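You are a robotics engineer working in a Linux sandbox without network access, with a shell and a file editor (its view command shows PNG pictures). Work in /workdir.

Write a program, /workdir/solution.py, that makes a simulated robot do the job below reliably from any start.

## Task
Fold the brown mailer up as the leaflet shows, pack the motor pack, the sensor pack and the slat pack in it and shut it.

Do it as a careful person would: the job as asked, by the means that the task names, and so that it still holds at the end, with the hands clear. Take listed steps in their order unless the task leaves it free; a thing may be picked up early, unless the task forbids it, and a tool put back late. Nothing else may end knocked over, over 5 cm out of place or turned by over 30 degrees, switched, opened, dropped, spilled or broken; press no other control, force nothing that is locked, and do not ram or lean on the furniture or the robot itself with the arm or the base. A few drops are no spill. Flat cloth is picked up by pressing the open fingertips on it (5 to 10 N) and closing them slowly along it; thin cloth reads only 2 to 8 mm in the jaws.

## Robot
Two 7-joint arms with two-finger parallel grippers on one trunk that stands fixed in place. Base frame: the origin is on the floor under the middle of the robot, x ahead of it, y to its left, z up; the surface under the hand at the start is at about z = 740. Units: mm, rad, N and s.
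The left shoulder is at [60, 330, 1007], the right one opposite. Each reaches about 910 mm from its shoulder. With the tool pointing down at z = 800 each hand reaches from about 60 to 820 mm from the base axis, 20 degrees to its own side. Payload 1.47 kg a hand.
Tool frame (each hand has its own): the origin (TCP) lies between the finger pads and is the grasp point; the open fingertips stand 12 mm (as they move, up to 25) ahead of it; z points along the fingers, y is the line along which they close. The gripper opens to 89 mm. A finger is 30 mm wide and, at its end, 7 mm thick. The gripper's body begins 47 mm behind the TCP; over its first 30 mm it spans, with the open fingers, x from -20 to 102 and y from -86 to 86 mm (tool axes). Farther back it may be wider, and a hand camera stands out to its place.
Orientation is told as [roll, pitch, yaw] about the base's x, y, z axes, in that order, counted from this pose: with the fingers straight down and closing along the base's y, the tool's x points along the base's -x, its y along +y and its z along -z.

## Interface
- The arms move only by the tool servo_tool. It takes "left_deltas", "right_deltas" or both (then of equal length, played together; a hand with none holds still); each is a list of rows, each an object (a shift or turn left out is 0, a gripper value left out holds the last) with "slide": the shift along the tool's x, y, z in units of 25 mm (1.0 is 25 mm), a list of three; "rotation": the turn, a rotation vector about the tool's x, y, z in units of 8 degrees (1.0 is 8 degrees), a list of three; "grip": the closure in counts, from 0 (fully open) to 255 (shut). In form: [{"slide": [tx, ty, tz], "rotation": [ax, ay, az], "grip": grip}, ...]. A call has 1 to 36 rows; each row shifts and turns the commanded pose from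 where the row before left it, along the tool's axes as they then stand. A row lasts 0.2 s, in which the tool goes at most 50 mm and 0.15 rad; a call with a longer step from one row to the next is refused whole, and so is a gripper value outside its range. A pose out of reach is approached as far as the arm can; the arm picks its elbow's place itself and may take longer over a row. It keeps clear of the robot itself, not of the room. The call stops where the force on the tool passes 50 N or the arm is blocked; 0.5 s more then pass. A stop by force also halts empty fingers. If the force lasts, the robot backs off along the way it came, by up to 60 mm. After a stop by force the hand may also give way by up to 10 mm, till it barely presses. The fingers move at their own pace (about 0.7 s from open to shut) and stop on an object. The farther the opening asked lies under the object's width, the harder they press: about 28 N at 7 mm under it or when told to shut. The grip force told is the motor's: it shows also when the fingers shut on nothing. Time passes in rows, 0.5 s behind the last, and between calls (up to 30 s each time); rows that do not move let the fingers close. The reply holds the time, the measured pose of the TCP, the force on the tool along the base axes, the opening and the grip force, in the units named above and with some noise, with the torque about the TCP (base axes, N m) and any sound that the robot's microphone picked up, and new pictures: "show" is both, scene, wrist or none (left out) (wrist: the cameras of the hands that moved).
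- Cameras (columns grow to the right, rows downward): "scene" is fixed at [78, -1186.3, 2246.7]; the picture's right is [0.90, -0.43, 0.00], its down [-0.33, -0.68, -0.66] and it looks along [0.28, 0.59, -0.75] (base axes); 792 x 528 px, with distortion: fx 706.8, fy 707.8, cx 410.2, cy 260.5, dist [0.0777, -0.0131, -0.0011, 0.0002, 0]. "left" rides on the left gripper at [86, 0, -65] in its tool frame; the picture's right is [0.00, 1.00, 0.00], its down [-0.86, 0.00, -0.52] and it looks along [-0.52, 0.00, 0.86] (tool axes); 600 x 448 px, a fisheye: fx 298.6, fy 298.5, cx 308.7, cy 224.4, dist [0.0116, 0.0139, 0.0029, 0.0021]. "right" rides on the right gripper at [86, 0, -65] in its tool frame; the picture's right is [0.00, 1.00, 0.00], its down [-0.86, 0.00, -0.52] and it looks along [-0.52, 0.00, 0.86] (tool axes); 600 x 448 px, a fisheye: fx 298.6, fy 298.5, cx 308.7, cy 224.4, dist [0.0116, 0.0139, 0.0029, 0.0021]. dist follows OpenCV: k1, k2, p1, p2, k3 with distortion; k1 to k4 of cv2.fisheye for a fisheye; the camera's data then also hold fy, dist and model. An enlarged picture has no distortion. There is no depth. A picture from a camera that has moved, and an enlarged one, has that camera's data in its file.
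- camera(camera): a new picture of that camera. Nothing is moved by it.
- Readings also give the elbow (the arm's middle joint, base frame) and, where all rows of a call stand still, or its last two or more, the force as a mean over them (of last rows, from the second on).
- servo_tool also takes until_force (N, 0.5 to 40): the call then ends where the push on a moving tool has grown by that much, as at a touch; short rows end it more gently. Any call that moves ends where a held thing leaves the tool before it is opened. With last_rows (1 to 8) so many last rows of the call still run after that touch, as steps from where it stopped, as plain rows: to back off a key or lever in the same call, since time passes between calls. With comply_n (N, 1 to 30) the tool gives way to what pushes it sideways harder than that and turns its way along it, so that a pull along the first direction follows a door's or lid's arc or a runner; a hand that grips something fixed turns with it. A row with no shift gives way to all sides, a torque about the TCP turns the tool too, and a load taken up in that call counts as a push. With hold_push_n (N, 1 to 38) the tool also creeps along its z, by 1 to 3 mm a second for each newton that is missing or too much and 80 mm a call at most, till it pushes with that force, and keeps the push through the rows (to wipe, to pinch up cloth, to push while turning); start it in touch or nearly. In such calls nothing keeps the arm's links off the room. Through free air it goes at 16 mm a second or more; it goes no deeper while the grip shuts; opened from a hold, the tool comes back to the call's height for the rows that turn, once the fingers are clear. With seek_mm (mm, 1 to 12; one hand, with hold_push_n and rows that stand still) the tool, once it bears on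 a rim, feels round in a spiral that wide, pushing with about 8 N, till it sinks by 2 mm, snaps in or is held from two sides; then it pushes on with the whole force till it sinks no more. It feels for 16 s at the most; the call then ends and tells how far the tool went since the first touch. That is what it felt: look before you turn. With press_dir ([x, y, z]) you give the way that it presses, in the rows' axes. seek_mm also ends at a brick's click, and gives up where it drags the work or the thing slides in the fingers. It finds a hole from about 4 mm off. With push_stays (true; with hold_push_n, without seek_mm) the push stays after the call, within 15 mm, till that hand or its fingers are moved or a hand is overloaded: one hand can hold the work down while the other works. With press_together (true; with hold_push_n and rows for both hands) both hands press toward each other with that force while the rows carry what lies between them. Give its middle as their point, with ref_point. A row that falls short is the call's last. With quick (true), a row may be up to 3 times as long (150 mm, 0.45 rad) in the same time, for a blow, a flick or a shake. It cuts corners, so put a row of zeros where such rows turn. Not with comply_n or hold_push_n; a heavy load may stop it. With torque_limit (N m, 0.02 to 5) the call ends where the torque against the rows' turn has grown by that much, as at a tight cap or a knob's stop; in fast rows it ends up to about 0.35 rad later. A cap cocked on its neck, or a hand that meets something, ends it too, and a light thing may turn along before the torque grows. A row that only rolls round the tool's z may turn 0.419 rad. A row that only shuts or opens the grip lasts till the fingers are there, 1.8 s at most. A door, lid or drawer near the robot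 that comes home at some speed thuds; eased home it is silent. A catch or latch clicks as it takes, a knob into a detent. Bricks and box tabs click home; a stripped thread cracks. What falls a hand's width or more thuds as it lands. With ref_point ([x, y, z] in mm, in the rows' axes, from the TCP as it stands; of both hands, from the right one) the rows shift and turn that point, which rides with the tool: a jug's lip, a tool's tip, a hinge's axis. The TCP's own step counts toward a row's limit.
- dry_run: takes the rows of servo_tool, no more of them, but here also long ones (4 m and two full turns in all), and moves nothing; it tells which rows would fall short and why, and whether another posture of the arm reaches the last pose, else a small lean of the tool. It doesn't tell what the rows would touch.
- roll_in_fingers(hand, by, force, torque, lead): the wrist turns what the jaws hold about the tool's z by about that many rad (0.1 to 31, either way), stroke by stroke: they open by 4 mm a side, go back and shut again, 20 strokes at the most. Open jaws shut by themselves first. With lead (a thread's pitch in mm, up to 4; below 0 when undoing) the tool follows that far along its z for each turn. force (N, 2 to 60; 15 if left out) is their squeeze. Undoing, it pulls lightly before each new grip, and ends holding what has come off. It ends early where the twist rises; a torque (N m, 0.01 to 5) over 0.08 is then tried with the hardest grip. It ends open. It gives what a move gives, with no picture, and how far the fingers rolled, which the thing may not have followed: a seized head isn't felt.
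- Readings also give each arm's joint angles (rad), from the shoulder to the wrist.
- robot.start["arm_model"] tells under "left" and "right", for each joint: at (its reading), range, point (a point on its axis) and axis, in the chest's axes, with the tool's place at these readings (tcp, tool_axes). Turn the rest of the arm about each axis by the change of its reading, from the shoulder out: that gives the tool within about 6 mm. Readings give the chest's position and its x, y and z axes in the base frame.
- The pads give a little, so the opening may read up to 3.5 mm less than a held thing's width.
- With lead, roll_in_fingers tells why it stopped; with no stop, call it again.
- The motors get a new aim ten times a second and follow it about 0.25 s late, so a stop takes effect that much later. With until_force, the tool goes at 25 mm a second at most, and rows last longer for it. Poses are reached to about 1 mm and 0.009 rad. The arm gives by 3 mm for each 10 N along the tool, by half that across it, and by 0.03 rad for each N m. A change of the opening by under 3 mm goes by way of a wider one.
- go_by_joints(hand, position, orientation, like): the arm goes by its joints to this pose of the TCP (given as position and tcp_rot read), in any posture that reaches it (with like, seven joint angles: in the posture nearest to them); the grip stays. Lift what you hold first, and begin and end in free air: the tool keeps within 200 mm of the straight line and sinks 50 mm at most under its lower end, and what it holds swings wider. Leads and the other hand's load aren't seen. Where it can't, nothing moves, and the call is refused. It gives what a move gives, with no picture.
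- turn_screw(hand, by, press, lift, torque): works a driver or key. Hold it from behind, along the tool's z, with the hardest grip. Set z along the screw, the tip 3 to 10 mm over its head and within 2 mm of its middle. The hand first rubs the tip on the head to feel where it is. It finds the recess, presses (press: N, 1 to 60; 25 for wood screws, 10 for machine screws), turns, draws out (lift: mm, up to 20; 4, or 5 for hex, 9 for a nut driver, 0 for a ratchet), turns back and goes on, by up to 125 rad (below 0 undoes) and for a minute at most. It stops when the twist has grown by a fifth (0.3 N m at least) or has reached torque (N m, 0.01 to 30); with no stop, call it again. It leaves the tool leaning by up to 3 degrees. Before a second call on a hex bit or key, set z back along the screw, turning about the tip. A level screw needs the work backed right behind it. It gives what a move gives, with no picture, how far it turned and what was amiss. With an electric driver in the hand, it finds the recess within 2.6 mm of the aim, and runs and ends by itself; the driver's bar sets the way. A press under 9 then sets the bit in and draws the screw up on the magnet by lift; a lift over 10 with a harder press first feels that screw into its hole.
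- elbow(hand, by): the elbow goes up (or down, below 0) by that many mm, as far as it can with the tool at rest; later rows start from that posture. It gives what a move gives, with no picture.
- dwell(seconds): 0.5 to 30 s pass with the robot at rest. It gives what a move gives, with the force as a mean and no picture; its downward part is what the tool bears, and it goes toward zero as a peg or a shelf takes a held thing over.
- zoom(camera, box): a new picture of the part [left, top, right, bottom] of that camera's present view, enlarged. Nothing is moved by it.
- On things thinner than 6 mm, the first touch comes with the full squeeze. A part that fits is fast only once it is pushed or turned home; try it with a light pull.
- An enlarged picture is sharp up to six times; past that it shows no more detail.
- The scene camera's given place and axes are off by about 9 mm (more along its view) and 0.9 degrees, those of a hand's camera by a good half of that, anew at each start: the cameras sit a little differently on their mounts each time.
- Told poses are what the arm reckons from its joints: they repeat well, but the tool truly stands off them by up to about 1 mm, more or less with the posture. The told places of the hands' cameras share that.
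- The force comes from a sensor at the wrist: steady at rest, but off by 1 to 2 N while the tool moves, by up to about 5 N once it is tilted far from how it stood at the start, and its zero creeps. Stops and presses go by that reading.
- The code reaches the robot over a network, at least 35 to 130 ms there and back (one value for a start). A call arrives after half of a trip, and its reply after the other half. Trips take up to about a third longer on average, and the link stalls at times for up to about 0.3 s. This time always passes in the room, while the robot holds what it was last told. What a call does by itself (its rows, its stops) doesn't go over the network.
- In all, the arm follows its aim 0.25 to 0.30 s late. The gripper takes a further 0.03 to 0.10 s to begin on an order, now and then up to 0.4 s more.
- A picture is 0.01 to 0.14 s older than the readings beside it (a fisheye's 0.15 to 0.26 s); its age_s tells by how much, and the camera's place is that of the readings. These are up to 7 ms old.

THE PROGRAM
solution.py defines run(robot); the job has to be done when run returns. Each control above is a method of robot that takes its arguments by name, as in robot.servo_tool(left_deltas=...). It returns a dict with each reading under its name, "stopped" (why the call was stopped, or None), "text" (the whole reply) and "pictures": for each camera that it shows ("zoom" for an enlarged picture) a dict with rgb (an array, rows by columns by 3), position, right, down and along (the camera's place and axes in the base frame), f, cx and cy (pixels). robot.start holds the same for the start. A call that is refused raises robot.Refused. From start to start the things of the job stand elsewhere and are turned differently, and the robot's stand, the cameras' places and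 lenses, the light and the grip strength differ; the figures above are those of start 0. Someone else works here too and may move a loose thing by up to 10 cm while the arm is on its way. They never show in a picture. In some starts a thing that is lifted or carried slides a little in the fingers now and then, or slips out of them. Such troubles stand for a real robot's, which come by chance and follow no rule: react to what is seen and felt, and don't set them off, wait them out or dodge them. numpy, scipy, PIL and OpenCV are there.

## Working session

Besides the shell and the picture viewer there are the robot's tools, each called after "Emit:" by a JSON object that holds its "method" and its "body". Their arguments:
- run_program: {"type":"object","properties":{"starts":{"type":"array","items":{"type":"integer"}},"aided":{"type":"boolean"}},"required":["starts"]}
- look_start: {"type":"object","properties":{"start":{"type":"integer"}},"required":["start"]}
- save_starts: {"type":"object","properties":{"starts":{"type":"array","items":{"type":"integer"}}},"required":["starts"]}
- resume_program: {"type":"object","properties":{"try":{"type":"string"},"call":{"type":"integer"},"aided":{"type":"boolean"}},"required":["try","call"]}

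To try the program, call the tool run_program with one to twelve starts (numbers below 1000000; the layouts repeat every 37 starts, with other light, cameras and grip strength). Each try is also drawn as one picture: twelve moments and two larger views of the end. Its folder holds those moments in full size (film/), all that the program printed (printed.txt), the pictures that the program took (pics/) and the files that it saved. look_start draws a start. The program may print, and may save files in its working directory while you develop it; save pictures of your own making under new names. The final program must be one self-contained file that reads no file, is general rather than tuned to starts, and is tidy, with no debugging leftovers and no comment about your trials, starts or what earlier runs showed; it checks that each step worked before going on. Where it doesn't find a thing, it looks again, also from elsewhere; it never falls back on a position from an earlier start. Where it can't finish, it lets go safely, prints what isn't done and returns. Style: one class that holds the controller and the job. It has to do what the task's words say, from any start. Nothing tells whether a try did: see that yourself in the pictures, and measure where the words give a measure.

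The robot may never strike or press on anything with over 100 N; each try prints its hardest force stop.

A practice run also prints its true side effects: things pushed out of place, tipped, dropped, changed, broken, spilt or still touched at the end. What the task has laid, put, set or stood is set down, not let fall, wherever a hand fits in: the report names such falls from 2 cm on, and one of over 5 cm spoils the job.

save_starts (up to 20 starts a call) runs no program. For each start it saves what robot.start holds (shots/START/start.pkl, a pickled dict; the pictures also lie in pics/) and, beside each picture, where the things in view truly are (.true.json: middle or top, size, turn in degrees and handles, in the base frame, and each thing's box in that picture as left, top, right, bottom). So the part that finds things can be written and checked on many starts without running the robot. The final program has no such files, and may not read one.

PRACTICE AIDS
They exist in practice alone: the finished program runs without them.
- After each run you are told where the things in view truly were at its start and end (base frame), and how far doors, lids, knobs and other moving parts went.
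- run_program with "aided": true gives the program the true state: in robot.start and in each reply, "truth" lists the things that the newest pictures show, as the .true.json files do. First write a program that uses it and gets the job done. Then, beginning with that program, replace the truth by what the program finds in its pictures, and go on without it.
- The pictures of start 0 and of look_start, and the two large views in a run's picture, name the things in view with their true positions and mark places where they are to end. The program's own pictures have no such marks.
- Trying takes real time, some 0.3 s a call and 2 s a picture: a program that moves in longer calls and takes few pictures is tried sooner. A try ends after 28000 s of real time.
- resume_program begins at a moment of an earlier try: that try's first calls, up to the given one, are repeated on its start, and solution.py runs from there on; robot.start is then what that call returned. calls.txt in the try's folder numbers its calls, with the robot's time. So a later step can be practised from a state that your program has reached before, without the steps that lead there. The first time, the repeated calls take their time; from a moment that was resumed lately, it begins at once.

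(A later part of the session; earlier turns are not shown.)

View /workdir/pics/a.png

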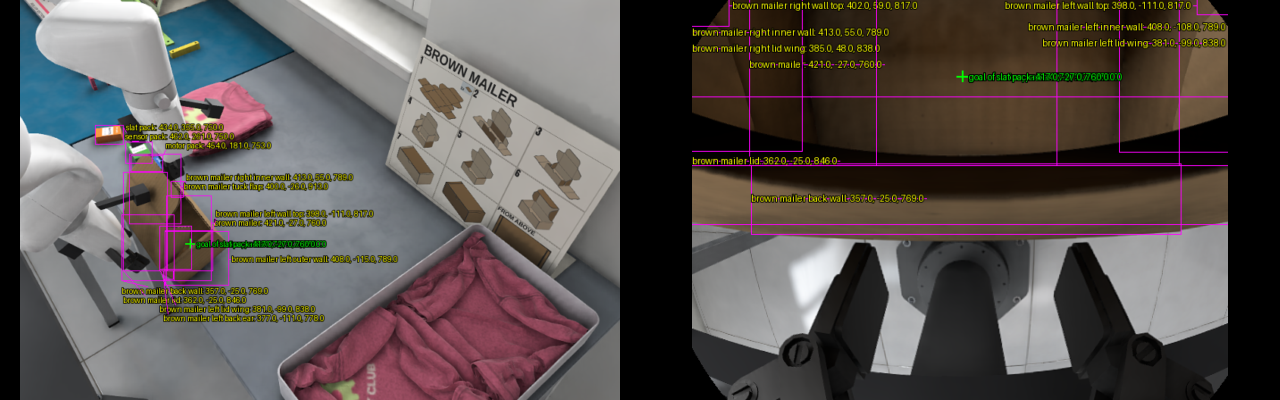

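```bash
cd /workdir && cat dev/main.py
```

```text
"""Folds the brown mailer, packs the three packs in it and shuts it.

The mailer's frame has its origin on the table under the middle of the mailer's
floor, x towards its right wall, y towards its lid and z up. Lengths are in mm,
angles in degrees unless a name says otherwise.
"""
from collections import namedtuple

import cv2
import numpy as np
from scipy.spatial.transform import Rotation

Pose = namedtuple("Pose", "p R opening")
X, Y, Z = np.eye(3)
HANDS = {-1: "left", 1: "right"}
TOOL_DOWN = np.diag([-1.0, 1.0, -1.0])
OPEN = 88.8
HALF_CARD = 1.4
HALF_FINGER = 15.5
SCOOP = (-15.0, -40.0, 84.5)
PIVOT = np.array([0.0, 45.0, 0.0])
# Pairs of inside corners of the blank's outline: the corner and the outward normals of its two edges.
CAGES = [(((-135 * side, -55.5), (-side, 0), (0, -1)), other) for side in (1, -1) for other in (
    ((135 * side, 55.5), (side, 0), (0, 1)), ((72.5 * side, 214.4), (side, 0), (0.324 * side, 0.946)))]


def vec(*values):
    return np.array(values, float)


def unit(v):
    return np.asarray(v, float) / (np.linalg.norm(v) + 1e-12)


def sin(angle):
    return np.sin(np.radians(angle))


def cos(angle):
    return np.cos(np.radians(angle))


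def heading(v):
    return np.degrees(np.arctan2(v[1], v[0]))


def wrap(angle, period=360.0):
    return (angle + period / 2) % period - period / 2


def turn(rotvec):
    """Rotation matrix of a rotation vector given in degrees."""
    return cv2.Rodrigues(np.radians(np.asarray(rotvec, float)))[0]


def turn_of(R):
    return np.degrees(Rotation.from_matrix(R).as_rotvec())


def tip_ahead(opening):
    """How far the fingertips stand ahead of the TCP at this opening."""
    return np.sqrt(54.7 ** 2 - (opening / 2 - 9.4) ** 2) - 29.5


def blend(keys, step):
    """Rows of numbers between the key rows, about `step` apart in the first column."""
    keys = np.array(keys, float)
    rows = [keys[0]]
    for a, b in zip(keys, keys[1:]):
        count = max(1, int(np.ceil(abs(b[0] - a[0]) / step)))
        rows += list(np.linspace(a, b, count + 1)[1:])
    return rows


class MailerJob:
    def __init__(self, robot):
        self.robot = robot
        self.reply = robot.start
        self.shoulder = {"left": vec(60, 330, 1007), "right": vec(60, -330, 1007)}
        self.aim = {hand: self.measured(hand) for hand in HANDS.values()}
        self.table = 740.0
        self.table_edge = 357.0
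        self.origin = None
        self.yaw = None

    # ---- readings and motion ----

    def measured(self, hand):
        R = Rotation.from_euler("xyz", self.reply[hand + "_tcp_rot"]).as_matrix() @ TOOL_DOWN
        return Pose(vec(*self.reply[hand + "_position"]), R, self.reply[hand + "_opening"])

    def force(self, hand):
        return vec(*self.reply[hand + "_ft_force"])

    def resync(self, hand):
        self.aim[hand] = self.measured(hand)._replace(opening=self.aim[hand].opening)

    def send(self, paths, **options):
        """One servo call: each hand goes through its poses, one pose a row."""
        rows = {}
        for hand, path in paths.items():
            rows[hand + "_deltas"] = [
                {"slide": (a.R.T @ (b.p - a.p) / 25).tolist(),
                 "rotation": (turn_of(a.R.T @ b.R) / 8).tolist(),
                 "grip": int(np.clip(round(255 * (1 - b.opening / OPEN)), 0, 255))}
                for a, b in zip([self.aim[hand]] + path, path)]
            self.aim[hand] = path[-1]
        self.reply = self.robot.servo_tool(**rows, **options)
        trouble = self.reply["stopped"] or ("out of reach" in self.reply["text"] and "out of reach")
        if trouble or options:
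            for hand in paths:
                self.resync(hand)
        return trouble

    def wrist_angles(self, hand, pose):
        """The tool's lean (a rotation vector) and the heading of its camera.

        The heading is counted so that it never passes the arm's own shoulder,
        where the last joint has its stop.
        """
        axis = np.cross(-Z, pose.R[:, 2])
        lean = unit(axis) * np.degrees(np.arctan2(np.linalg.norm(axis), -pose.R[2, 2]))
        outward = heading(pose.p - 200 * pose.R[:, 2] - self.shoulder[hand])
        return np.r_[lean, outward + wrap(heading(turn(-lean) @ pose.R[:, 0]) - outward)]

    def steps(self, hand, poses, speed, free=False):
        """Rows from the present aim through the poses; `free` unwinds the wrist on the way."""
        rows = []
        for a, b in zip([self.aim[hand]] + poses, poses):
            start, end = self.wrist_angles(hand, a), self.wrist_angles(hand, b)
            if not free:
                end[3] = start[3] + wrap(end[3] - start[3])
            swing = np.linalg.norm(end[:3] - start[:3]) + abs(end[3] - start[3])
            count = int(np.ceil(max(np.linalg.norm(b.p - a.p) / (0.2 * speed), swing / 8.3, 1)))
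            for t in np.arange(1, count + 1) / count:
                w = start + t * (end - start)
                R = turn(w[:3]) @ turn(Z * (w[3] + 180)) @ TOOL_DOWN
                rows.append(Pose(a.p + t * (b.p - a.p), R, a.opening + t * (b.opening - a.opening)))
        return rows

    def move(self, hand, *poses, speed=120.0, free=False):
        """Goes through the poses; a stop that only tells of a lost touch is passed over."""
        rows = self.steps(hand, list(poses), speed, free)
        while rows:
            batch, rows = rows[:36], rows[36:]
            trouble = self.send({hand: batch})
            if trouble and "left the tool" in trouble:
                here = self.aim[hand]
                gaps = [np.linalg.norm(r.p - here.p) + np.linalg.norm(turn_of(r.R.T @ here.R)) for r in batch]
                rest = batch[min(int(np.argmin(gaps)) + 1, len(batch) - 1):]
                rows = self.steps(hand, rest + rows, 240.0)
            elif trouble:
                raise RuntimeError(f"the {hand} hand was stopped: {trouble}")

    def fly(self, hand, *poses):
        self.move(hand, *poses, speed=230.0, free=True)
        self.resync(hand)

    def together(self, poses):
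        """Both hands fly through their poses at once."""
        rows = {hand: self.steps(hand, path, 230.0, free=True) for hand, path in poses.items()}
        count = max(map(len, rows.values()))
        rows = {hand: path + path[-1:] * (count - len(path)) for hand, path in rows.items()}
        for first in range(0, count, 36):
            trouble = self.send({hand: path[first:first + 36] for hand, path in rows.items()})
            if trouble:
                raise RuntimeError(f"the hands were stopped: {trouble}")
        for hand in poses:
            self.resync(hand)

    def above(self, pose, height):
        """The same pose with the TCP at this height over the table."""
        return pose._replace(p=vec(pose.p[0], pose.p[1], self.table + height))

    def shifted(self, pose, shift):
        """The same pose shifted along the mailer's axes."""
        return pose._replace(p=pose.p + turn(Z * self.yaw) @ shift)

    def wait(self, seconds):
        self.reply = self.robot.dwell(seconds=seconds)

    def grip(self, hand, opening):
        self.send({hand: [self.aim[hand]._replace(opening=opening)]})
        return self.measured(hand).opening

    def touch(self, hand, shift, newtons=3.0):
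        """Goes along the mailer's axes till the hand meets something; tells whether it did."""
        rows = self.steps(hand, [self.shifted(self.aim[hand], shift)], 10.0)
        return bool(self.send({hand: rows}, until_force=newtons))

    def press(self, hand, newtons, rows):
        """Presses straight down through the rows and goes on pressing afterwards."""
        self.send({hand: rows}, hold_push_n=newtons, press_dir=(-self.aim[hand].R[2]).tolist(), push_stays=True)

    # ---- poses in the mailer's frame ----

    @staticmethod
    def attitude(lean_x, lean_y, camera):
        """Tool axes for a wrist that leans towards x and y, with the camera at this heading."""
        return turn(vec(-lean_y, lean_x, 0)) @ turn(Z * (camera + 180)) @ TOOL_DOWN

    @staticmethod
    def bulge(R, normal):
        """How far the middle of the shut fingertips stands off a plane that they touch."""
        n = R.T @ normal
        return max(HALF_FINGER * abs(n[0]) + 6 * abs(n[1]), 8 * abs(n[0]) + 13.5 * abs(n[1]) - 9 * abs(n[2]))

    def at(self, tip, R, opening=0.0, side=1):
        """The pose with the middle of the fingertips at `tip`; side -1 mirrors it to the left."""
        mirror = np.diag([side, 1.0, 1.0])
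        frame = turn(Z * self.yaw)
        R = frame @ mirror @ R @ np.diag([1.0, side, 1.0])
        return Pose(self.origin + frame @ mirror @ tip - tip_ahead(opening) * R[:, 2], R, opening)

    def sweep(self, hinge, flat, inward, keys, side=1, step=7.0):
        """Poses in which the shut fingers push a flap round its crease.

        A key is (fold angle, radius, lean to x, lean to y, camera heading).
        """
        poses = []
        for angle, radius, *attitude in blend(keys, step):
            R = self.attitude(*attitude)
            along = cos(angle) * flat + sin(angle) * inward
            normal = sin(angle) * flat - cos(angle) * inward
            poses.append(self.at(hinge + radius * along + (self.bulge(R, normal) + HALF_CARD) * normal, R, side=side))
        return poses

    def edge_sweep(self, hinge, flat, length, face, keys, side=1):
        """Poses in which a narrow side of the shut fingers pushes a flap up by its far edge.

        A key is (fold angle, lean to x, lean to y, camera heading); `face` is 1 for the camera's side.
        """
        poses = []
        for angle, *attitude in blend(keys, 5.0):
            R = self.attitude(*attitude)
            edge = hinge + length * (cos(angle) * flat + sin(angle) * Z)
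            poses.append(self.at(edge + 17 * R[:, 2] - face * (HALF_FINGER + HALF_CARD) * R[:, 0], R, side=side))
        return poses

    def scoop(self, hinge_y, length, last):
        """Poses in which the left hand takes the overhanging front edge up on its slanted fingers."""
        hinge = vec(25 if hinge_y < 0 else -25, hinge_y, HALF_CARD)
        return (self.edge_sweep(hinge, -Y, length, 1, [(-500 / length, *SCOOP), (50, *SCOOP)])
                + self.sweep(hinge, -Y, Z, [(50, length - 17, *SCOOP)] + last)[1:])

    def hold(self, hand, pose, approach=80 * Z, newtons=24.0):
        self.fly(hand, self.shifted(pose, approach), self.shifted(pose, 12 * Z))
        self.move(hand, self.shifted(pose, 3 * Z))
        self.press(hand, newtons, [self.aim[hand]] * 5)

    def rise(self, hand, height):
        self.fly(hand, self.above(self.aim[hand], height))

    # ---- the job ----

    def nook_pose(self, hand, nook, station, gap):
        """The shut fingertips on the table in an inside corner of the blank, its pivot at the station."""
        frame = turn(Z * station[2])
        corner = vec(station[0], station[1], self.table) + frame @ (vec(*nook[0], 0) - PIVOT)
        outward = (corner - self.shoulder[hand])[:2]
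        lean = np.clip((np.linalg.norm(outward) - 670) / 4.5, 0, 25)
        R = turn(Z * heading(outward)) @ self.attitude(-lean, 0, 90)
        normals = np.c_[nook[1:], (0, 0)] @ frame.T
        standoff = gap + abs(normals @ R[:, :2]) @ (HALF_FINGER, 5)
        tip = corner + np.r_[np.linalg.solve(normals[:, :2], standoff), self.bulge(R, Z)]
        return Pose(tip - tip_ahead(0) * R[:, 2], R, 0.0)

    def stroke_length(self, paths):
        """How many of their poses both hands can reach while they keep clear of each other."""
        for count, poses in enumerate(zip(*paths.values())):
            arms = []
            for hand, pose in zip(paths, poses):
                outward = (pose.p - self.shoulder[hand])[:2]
                if not 280 < np.linalg.norm(outward) < 775 or pose.p[0] < self.table_edge + 5:
                    return count
                arms.append(np.linspace(pose.p[:2] - 0.6 * outward, pose.p[:2], 12))
            if np.linalg.norm(arms[0][:, None] - arms[1], axis=2).min() < 160:
                return count
        return count + 1

    def steer(self, stations):
        """Slides the blank, caged between both hands, towards the stations (x, y, yaw of its pivot)."""
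        pivot = self.origin + turn(Z * self.yaw) @ PIVOT
        course = [vec(pivot[0], pivot[1], self.yaw)]
        for station in stations:
            count = int(np.linalg.norm((station - course[-1]) * (1, 1, 3)) / 8) + 1
            course += list(np.linspace(course[-1], station, count + 1)[1:])
        plans = []
        for cage in CAGES + [cage[::-1] for cage in CAGES]:
            nooks = dict(zip(HANDS.values(), cage))
            paths = {hand: [self.nook_pose(hand, nook, station, 2.5) for station in course]
                     for hand, nook in nooks.items()}
            plans.append((self.stroke_length(paths), paths["left"][0].p[1] - paths["right"][0].p[1], nooks, paths))
        count, _, nooks, paths = max(plans, key=lambda plan: plan[:2])
        starts = {hand: self.nook_pose(hand, nook, course[0], 12.0) for hand, nook in nooks.items()}
        self.together({hand: [self.above(pose, 150), self.shifted(pose, 6 * Z)] for hand, pose in starts.items()})
        for hand, nook in nooks.items():
            self.touch(hand, -10 * Z)
            lift = (self.aim[hand].p[2] - 2 - starts[hand].p[2]) * Z
            way_in = [self.nook_pose(hand, nook, course[0], gap) for gap in (12, 12, 9, 6, 4)]
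            end = self.nook_pose(hand, nook, course[count - 1], 7.0)
            way = way_in + paths[hand][:count] + [paths[hand][count - 1], end]
            paths[hand] = [self.shifted(pose, lift) for pose in way] + [self.above(end, 150)]
        self.together(paths)
        return course[count - 1]

    def break_back_crease(self):
        self.hold("right", self.at(vec(40, 96, 11), self.attitude(22, 24, 95)))
        self.locate()
        path = self.scoop(54, 168.5, [(103, 142, *SCOOP)])
        start = self.shifted(path[0], -25 * Y)
        self.fly("left", self.above(start, 150), start)
        self.move("left", *path)
        self.locate()
        self.move("left", *path[:10:-1], self.shifted(path[11], vec(0, -50, 20)), speed=150.0)
        self.fly("left", self.at(vec(-200, -60, 190), self.attitude(-30, 0, 30)))
        self.locate()
        R = self.attitude(22, 0, 90)
        self.rise("right", 150)
        self.fly("right", self.at(vec(40, -15, 150), R))
        self.move("right", self.at(vec(40, -15, 90), R), self.at(vec(40, -30, 15), R), speed=60.0)
        self.rise("right", 110)
        self.locate()

    def back_wall_path(self):
        hinge = vec(0, 54, HALF_CARD)
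        up = self.edge_sweep(hinge, Y, 221, -1, [(28, 15, -12, 88), (60, 15, 0, 90), (88, 15, 6, 91)])
        keys = [(92, 204, 15, 14, 92), (103, 185, 15, 24, 93), (116, 145, 15, 25, 93), (128, 100, 15, 15, 92),
                (136, 80, 15, 8, 91), (144, 76, 15, 5, 91)]
        return up, self.sweep(hinge, Y, Z, keys)

    def raise_back_wall(self):
        self.hold("left", self.at(vec(-147, -5, 8), self.attitude(-38, 0, 90)))
        self.locate()
        up, over = self.back_wall_path()
        self.fly("right", self.at(vec(100, 20, 260), self.attitude(15, 0, 90)), self.above(up[0], 250), up[0])
        self.move("right", *up, *over, speed=150.0)
        self.wait(24)
        self.locate()
        self.move("right", *over[::-1], self.shifted(over[0], vec(0, 20, 50)), speed=200.0)
        self.rise("left", 110)
        self.locate()

    def front_wall_path(self):
        return self.scoop(-54, 60.5, [(90, 40, *SCOOP), (144, 46, -15, -34, 85.5)])

    def raise_front_wall(self):
        self.fly("right", self.at(vec(200, 70, 260), self.attitude(25, 0, 90)))
        self.hold("right", self.at(vec(82, 14, 8), self.attitude(36, -5, 90)), vec(70, 0, 60))
        self.locate()
        path = self.front_wall_path()
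        start = self.shifted(path[0], -25 * Y)
        self.fly("left", self.at(vec(-165, -140, 110), self.attitude(*SCOOP)), self.above(start, 80), start)
        self.move("left", *path, speed=60.0)
        self.wait(24)
        self.locate()
        self.move("left", *path[:13:-2], self.shifted(path[14], vec(0, -20, 50)))
        self.fly("left", self.at(vec(-330, -20, 200), self.attitude(0, 0, 90)))
        self.fly("right", self.shifted(self.aim["right"], vec(20, 0, 30)), self.shifted(self.aim["right"], vec(90, 0, 90)))
        self.locate()

    def front_grip(self, side, opening=0.0):
        return self.at(vec(50, -54, 27), self.attitude(15, 0, 0), opening, side)

    def take_front_wall(self, hand, side):
        start = self.shifted(self.front_grip(side, 45.0), -6 * Y)
        self.fly(hand, self.above(start, 120), start)
        self.move(hand, self.front_grip(side, 12.0), speed=10.0)
        self.grip(hand, 0.0)

    def let_go(self, hand):
        self.grip(hand, 36.0)
        self.fly(hand, self.shifted(self.above(self.aim[hand], 130), -20 * Y))

    def slide(self, hand, stations):
        """Slides the mailer that this hand holds through the stations (x, y, yaw)."""
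        frame, held, path = turn(Z * self.yaw), self.aim[hand], []
        spot, R = frame.T @ (held.p - self.origin), frame.T @ held.R
        for station in stations:
            here = vec(*self.origin[:2], self.yaw)
            for x, y, self.yaw in np.linspace(here, station, int(abs(station[2] - self.yaw) / 7) + 2)[1:]:
                self.origin, frame = vec(x, y, self.table), turn(Z * self.yaw)
                path.append(held._replace(p=self.origin + frame @ spot, R=frame @ R))
        self.move(hand, *path, speed=90.0)

    def hand_on(self, side):
        return "left" if side * sin(self.yaw) > 0 else "right"

    def front_ear_path(self, side):
        keys = [(-25, 36, 8, 0, 0), (90, 36, 8, 0, -20), (158, 40, 0, 0, -20)]
        return self.sweep(vec(85, -57, 22), X, Y, keys, side, step=10.0)

    def back_ear_path(self, side):
        keys = [(-25, 38, 40, 5, 0), (30, 38, 40, 0, 0), (90, 36, 38, -10, -15), (120, 36, 25, -18, -45),
                (158, 40, 8, -20, -75)]
        return self.sweep(vec(85, 57, 26), X, -Y, keys, side, step=10.0)

    def fold_ears(self, side):
        hand = self.hand_on(side)
        path = self.back_ear_path(side)
        self.fly(hand, self.at(vec(200, -20, 120), self.attitude(30, 0, 0), side=side),
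                 self.shifted(path[0], vec(60 * side, 0, 40)), path[0])
        self.move(hand, *path)
        self.wait(4)
        self.locate()
        self.move(hand, *path[:9:-1], self.shifted(path[10], vec(45 * side, -10, 50)))
        path = self.front_ear_path(side)
        self.fly(hand, self.shifted(path[0], vec(40 * side, 0, 55)), self.shifted(path[0], 50 * Z), path[0])
        self.move(hand, *path)
        self.wait(4)
        self.locate()
        self.move(hand, *path[:8:-1], self.shifted(path[9], vec(10 * side, 0, 60)))
        self.locate()

    def nudge_back_wall(self, side):
        hand = self.hand_on(side)
        path = self.sweep(vec(112, 54, HALF_CARD), Y, Z, [(55, 125, 40, 0, 0), (96, 125, 40, 0, 0)], side)
        out = vec(70 * side, 0, 20)
        self.fly(hand, self.at(vec(200, 0, 140), self.attitude(30, 0, 0), side=side), self.shifted(path[0], out), path[0])
        self.move(hand, *path)
        self.move(hand, *path[:1:-1], self.shifted(path[2], out), speed=50.0)
        self.locate()

    def ears_grip(self, side, y, z, opening):
        return self.at(vec(85, y, z), self.attitude(0, -8, -90), opening, side)

    def take_ears(self, side):
        """Pinches both ears of one side and pulls them down, which sets front and back wall upright."""
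        hand = self.hand_on(side)
        self.fly(hand, self.at(vec(200, 0, 140), self.attitude(20, 0, -30), side=side),
                 self.ears_grip(side, -5, 100, 44.0), self.ears_grip(side, 5, 32, 44.0))
        self.grip(hand, 0.0)
        self.locate()
        self.move(hand, self.ears_grip(side, 0, 9, 0.0), speed=15.0)
        self.locate()
        self.move(hand, self.ears_grip(side, 1, 22, 0.0), speed=15.0)
        self.locate()

    def rolled(self, pose, pivot, angle):
        """The pose turned about a line along the mailer's y through its point (pivot, 0, 0)."""
        frame = turn(Z * self.yaw)
        centre, R = self.origin + frame @ (pivot * X), turn(frame @ Y * angle)
        return pose._replace(p=centre + R @ (pose.p - centre), R=R @ pose.R)

    def side_wall_path(self, side):
        up = self.edge_sweep(vec(88.3, -4, HALF_CARD), X, 127, 1, [(14, 25, 0, 180), (45, 38, 0, 180)], side)
        up += self.sweep(vec(88.3, -4, HALF_CARD), X, Z, [(52, 108, 38, 0, 180), (90, 83, 38, -8, 180)], side)
        keys = [(0, 22, 38, -8, 180), (50, 26, 38, -8, 180), (108, 36, 36, -8, 180)]
        return up, self.sweep(vec(88.3, -4, 62.4), Z, -X, keys, side, step=12.0)

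    def raise_side_wall(self, side):
        hand, holder = self.hand_on(side), self.hand_on(-side)
        level = self.aim[holder]
        up, over = self.side_wall_path(side)
        start = self.shifted(up[0], 22 * side * X)
        self.fly(hand, self.at(vec(200, -20, 125), self.attitude(10, 0, -90), side=side), self.above(start, 150))
        self.move(holder, self.rolled(level, -215 * side, -5 * side), speed=30.0)
        self.fly(hand, start)
        self.locate()
        self.move(hand, up[0], speed=50.0)
        self.move(holder, level, speed=30.0)
        self.locate()
        self.move(hand, *up, speed=80.0)
        self.locate()
        self.move(hand, *over, speed=30.0)
        self.wait(8)
        self.locate()
        self.move(hand, *over[::-1], *up[:7:-1], self.shifted(up[8], vec(30 * side, 0, 10)))
        self.rise(hand, 190)
        self.locate()

    def jaws(self, outer, lean, opening, side):
        """Jaws across a side wall, with the tip of the outer pad at this x and z."""
        tip = vec(outer[0], -2, outer[1]) + opening / 2 * vec(-cos(lean), 0, sin(lean))
        return self.at(tip, turn(Y * lean) @ self.attitude(0, -6, -90), opening, side)

    def roll_path(self, side):
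        up = [self.jaws(outer, 45, 86.0, side) for outer in [(190, 90), (140, 38), (126, 35), (110, 47), (90, 53)]]
        over = []
        for fold, height in [(60, 53), (85, 47), (105, 40), (125, 33), (140, 28), (152, 24)]:
            inner = (vec(88.3, 62.4) + 6.7 * vec(-sin(min(fold, 90)), cos(min(fold, 90)))
                     + 45 * vec(-sin(fold), cos(fold)) + HALF_CARD * vec(cos(fold), sin(fold)))
            span = (inner - (90, height)) * (-1, 1)
            over.append(self.jaws((90, height), heading(span), np.linalg.norm(span), side))
        return up, over + [self.jaws((91, 25), -3, 23.0, side)]

    def roll_side(self, side):
        hand = self.hand_on(side)
        up, over = self.roll_path(side)
        self.fly(hand, self.above(up[0], 190), up[0])
        self.move(hand, *up, speed=60.0)
        self.locate()
        self.pinch(side)

    def pinch(self, side):
        hand = self.hand_on(side)
        up, over = self.roll_path(side)
        for pose in over:
            self.send({hand: [row._replace(opening=pose.opening) for row in self.steps(hand, [pose], 60.0)]})
        self.locate()
        rocking = [(81, -3), (81, -3), (82, -1), (83, 1), (84, 3), (85, 5), (85, 7), (85, 9), (85, 9), (85, 4), (85, 0)]
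        self.move(hand, *[self.jaws((x, 24.5), lean, 0.0, side) for x, lean in rocking])
        self.locate()
        self.grip(hand, 36.0)
        self.locate()

    def side_grip(self, side, opening=0.0):
        return self.at(vec(85, -12, 34), self.attitude(0, -25, -90), opening, side)

    def take_side_wall(self, side):
        hand, start = self.hand_on(side), self.side_grip(side, 36.0)
        self.fly(hand, self.shifted(start, vec(0, -45, 96)), start)
        self.move(hand, self.side_grip(side, 16.0))
        self.grip(hand, 0.0)

    def seat_side_wall(self, side):
        hand = self.hand_on(side)
        top = self.at(vec(85, -8, 64), self.attitude(0, -8, -90), side=side)
        self.fly(hand, self.shifted(top, 30 * Z)._replace(opening=36.0))
        self.fly(hand, self.shifted(top, 30 * Z), self.shifted(top, 8 * Z))
        self.touch(hand, -26 * Z, 25.0)
        self.locate()
        self.rise(hand, 150)
        self.locate()

    def stand_by(self, side):
        self.fly(self.hand_on(side), self.at(vec(200, -60, 170), self.attitude(10, 0, -60), side=side))

    def wing_path(self, side):
        keys = [(-30, 36, 25, 20, 0), (30, 36, 25, 14, 0), (90, 36, 25, -12, -15), (130, 36, 22, -22, -50),
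                (172, 38, 14, -28, -80)]
        return self.sweep(vec(77.2, 54, 98), X, -Y, keys, side, step=10.0)

    def fold_wing(self, side):
        hand, path = self.hand_on(side), self.wing_path(side)
        self.take_side_wall(-side)
        self.fly(hand, self.shifted(path[0], vec(70 * side, 0, 30)), path[0])
        self.move(hand, *path[:8])
        self.locate()
        self.move(hand, *path[8:])
        self.wait(6)
        self.locate()
        self.move(hand, *path[:11:-1], self.shifted(path[12], vec(50 * side, -10, 30)))
        self.locate()
        self.stand_by(side)
        self.let_go(self.hand_on(-side))
        self.stand_by(-side)

    @staticmethod
    def flap_point(lid, flap, radius):
        """A point on the outside of the tuck flap at these fold angles of lid and flap."""
        both = lid + flap
        return (vec(0, 54, 62.6) + 104.2 * vec(0, -sin(lid), cos(lid))
                + radius * vec(0, -sin(both), cos(both)) + HALF_CARD * vec(0, cos(both), sin(both)))

    def crease_flap(self):
        R = self.attitude(0, 0, -90)
        path = [self.at(self.flap_point(lid, flap, 55.6), R) for flap, lid in blend([(0, -1), (20, 0), (90, 5)], 8.0)]
        self.fly("left", self.shifted(path[0], vec(120, 0, 30)), self.shifted(path[0], 30 * Z), self.shifted(path[0], 5 * Z))
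        self.move("left", path[0], self.shifted(path[0], -3 * Z), *[self.shifted(p, -3 * Z) for p in path[1:4]], speed=30.0)
        self.locate()
        self.move("left", *[self.shifted(p, -3 * Z) for p in path[4:]], speed=60.0)
        self.locate()
        self.rise("left", 260)
        self.locate()

    def crease_lid(self):
        R = self.attitude(0, 0, -90)
        path = [self.at(self.flap_point(lid, 90 - lid, 3) - 5 * Z, R) for lid in range(0, 56, 5)]
        self.fly("left", self.above(path[0], 260), self.shifted(path[0], 25 * Z))
        self.move("left", path[0], speed=30.0)
        self.locate()
        self.move("left", *path[1:5], speed=30.0)
        self.locate()
        self.move("left", *path[5:], speed=40.0)
        self.locate()
        self.rise("left", 230)
        self.locate()

    def tuck_path(self):
        R = self.attitude(0, -12, -90)
        keys = [(85, 30), (102, 31), (125, 35), (152, 40), (178, 66)]
        return [self.at(self.flap_point(lid, both - lid, 40) + HALF_FINGER * R[:, 0], R) for both, lid in blend(keys, 5.0)]

    def backstop_pose(self):
        return self.at(vec(0, 71, 45), self.attitude(0, 25, -90), 70.0)

    def tuck_in(self):
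        stop, path = self.backstop_pose(), self.tuck_path()
        self.fly("left", self.shifted(path[0], 50 * Z))
        self.fly("right", self.shifted(stop, vec(-200, 30, 90)), self.shifted(stop, vec(0, 30, 50)), self.shifted(stop, 10 * Y), stop)
        self.move("left", *path[:9], speed=50.0)
        self.locate()
        self.move("left", *path[9:16], speed=50.0)
        self.locate()
        self.move("left", *path[16:], speed=50.0)
        self.locate()
        self.move("left", self.shifted(path[-1], -20 * Y), self.shifted(path[-1], vec(0, -25, 100)), speed=60.0)
        self.locate()

    def press_lid(self):
        R = self.attitude(0, 0, -90)
        self.fly("left", self.at(vec(0, -30, 165), R), self.at(vec(0, -30, 120), R))
        self.move("left", self.at(vec(0, -31, 105), R), self.at(vec(0, -39, 80), R), self.at(vec(0, -40, 72), R), speed=40.0)
        self.locate()
        self.touch("left", -12 * Z, 8.0)
        self.wait(25)
        self.locate()
        self.rise("left", 200)
        self.locate()
```

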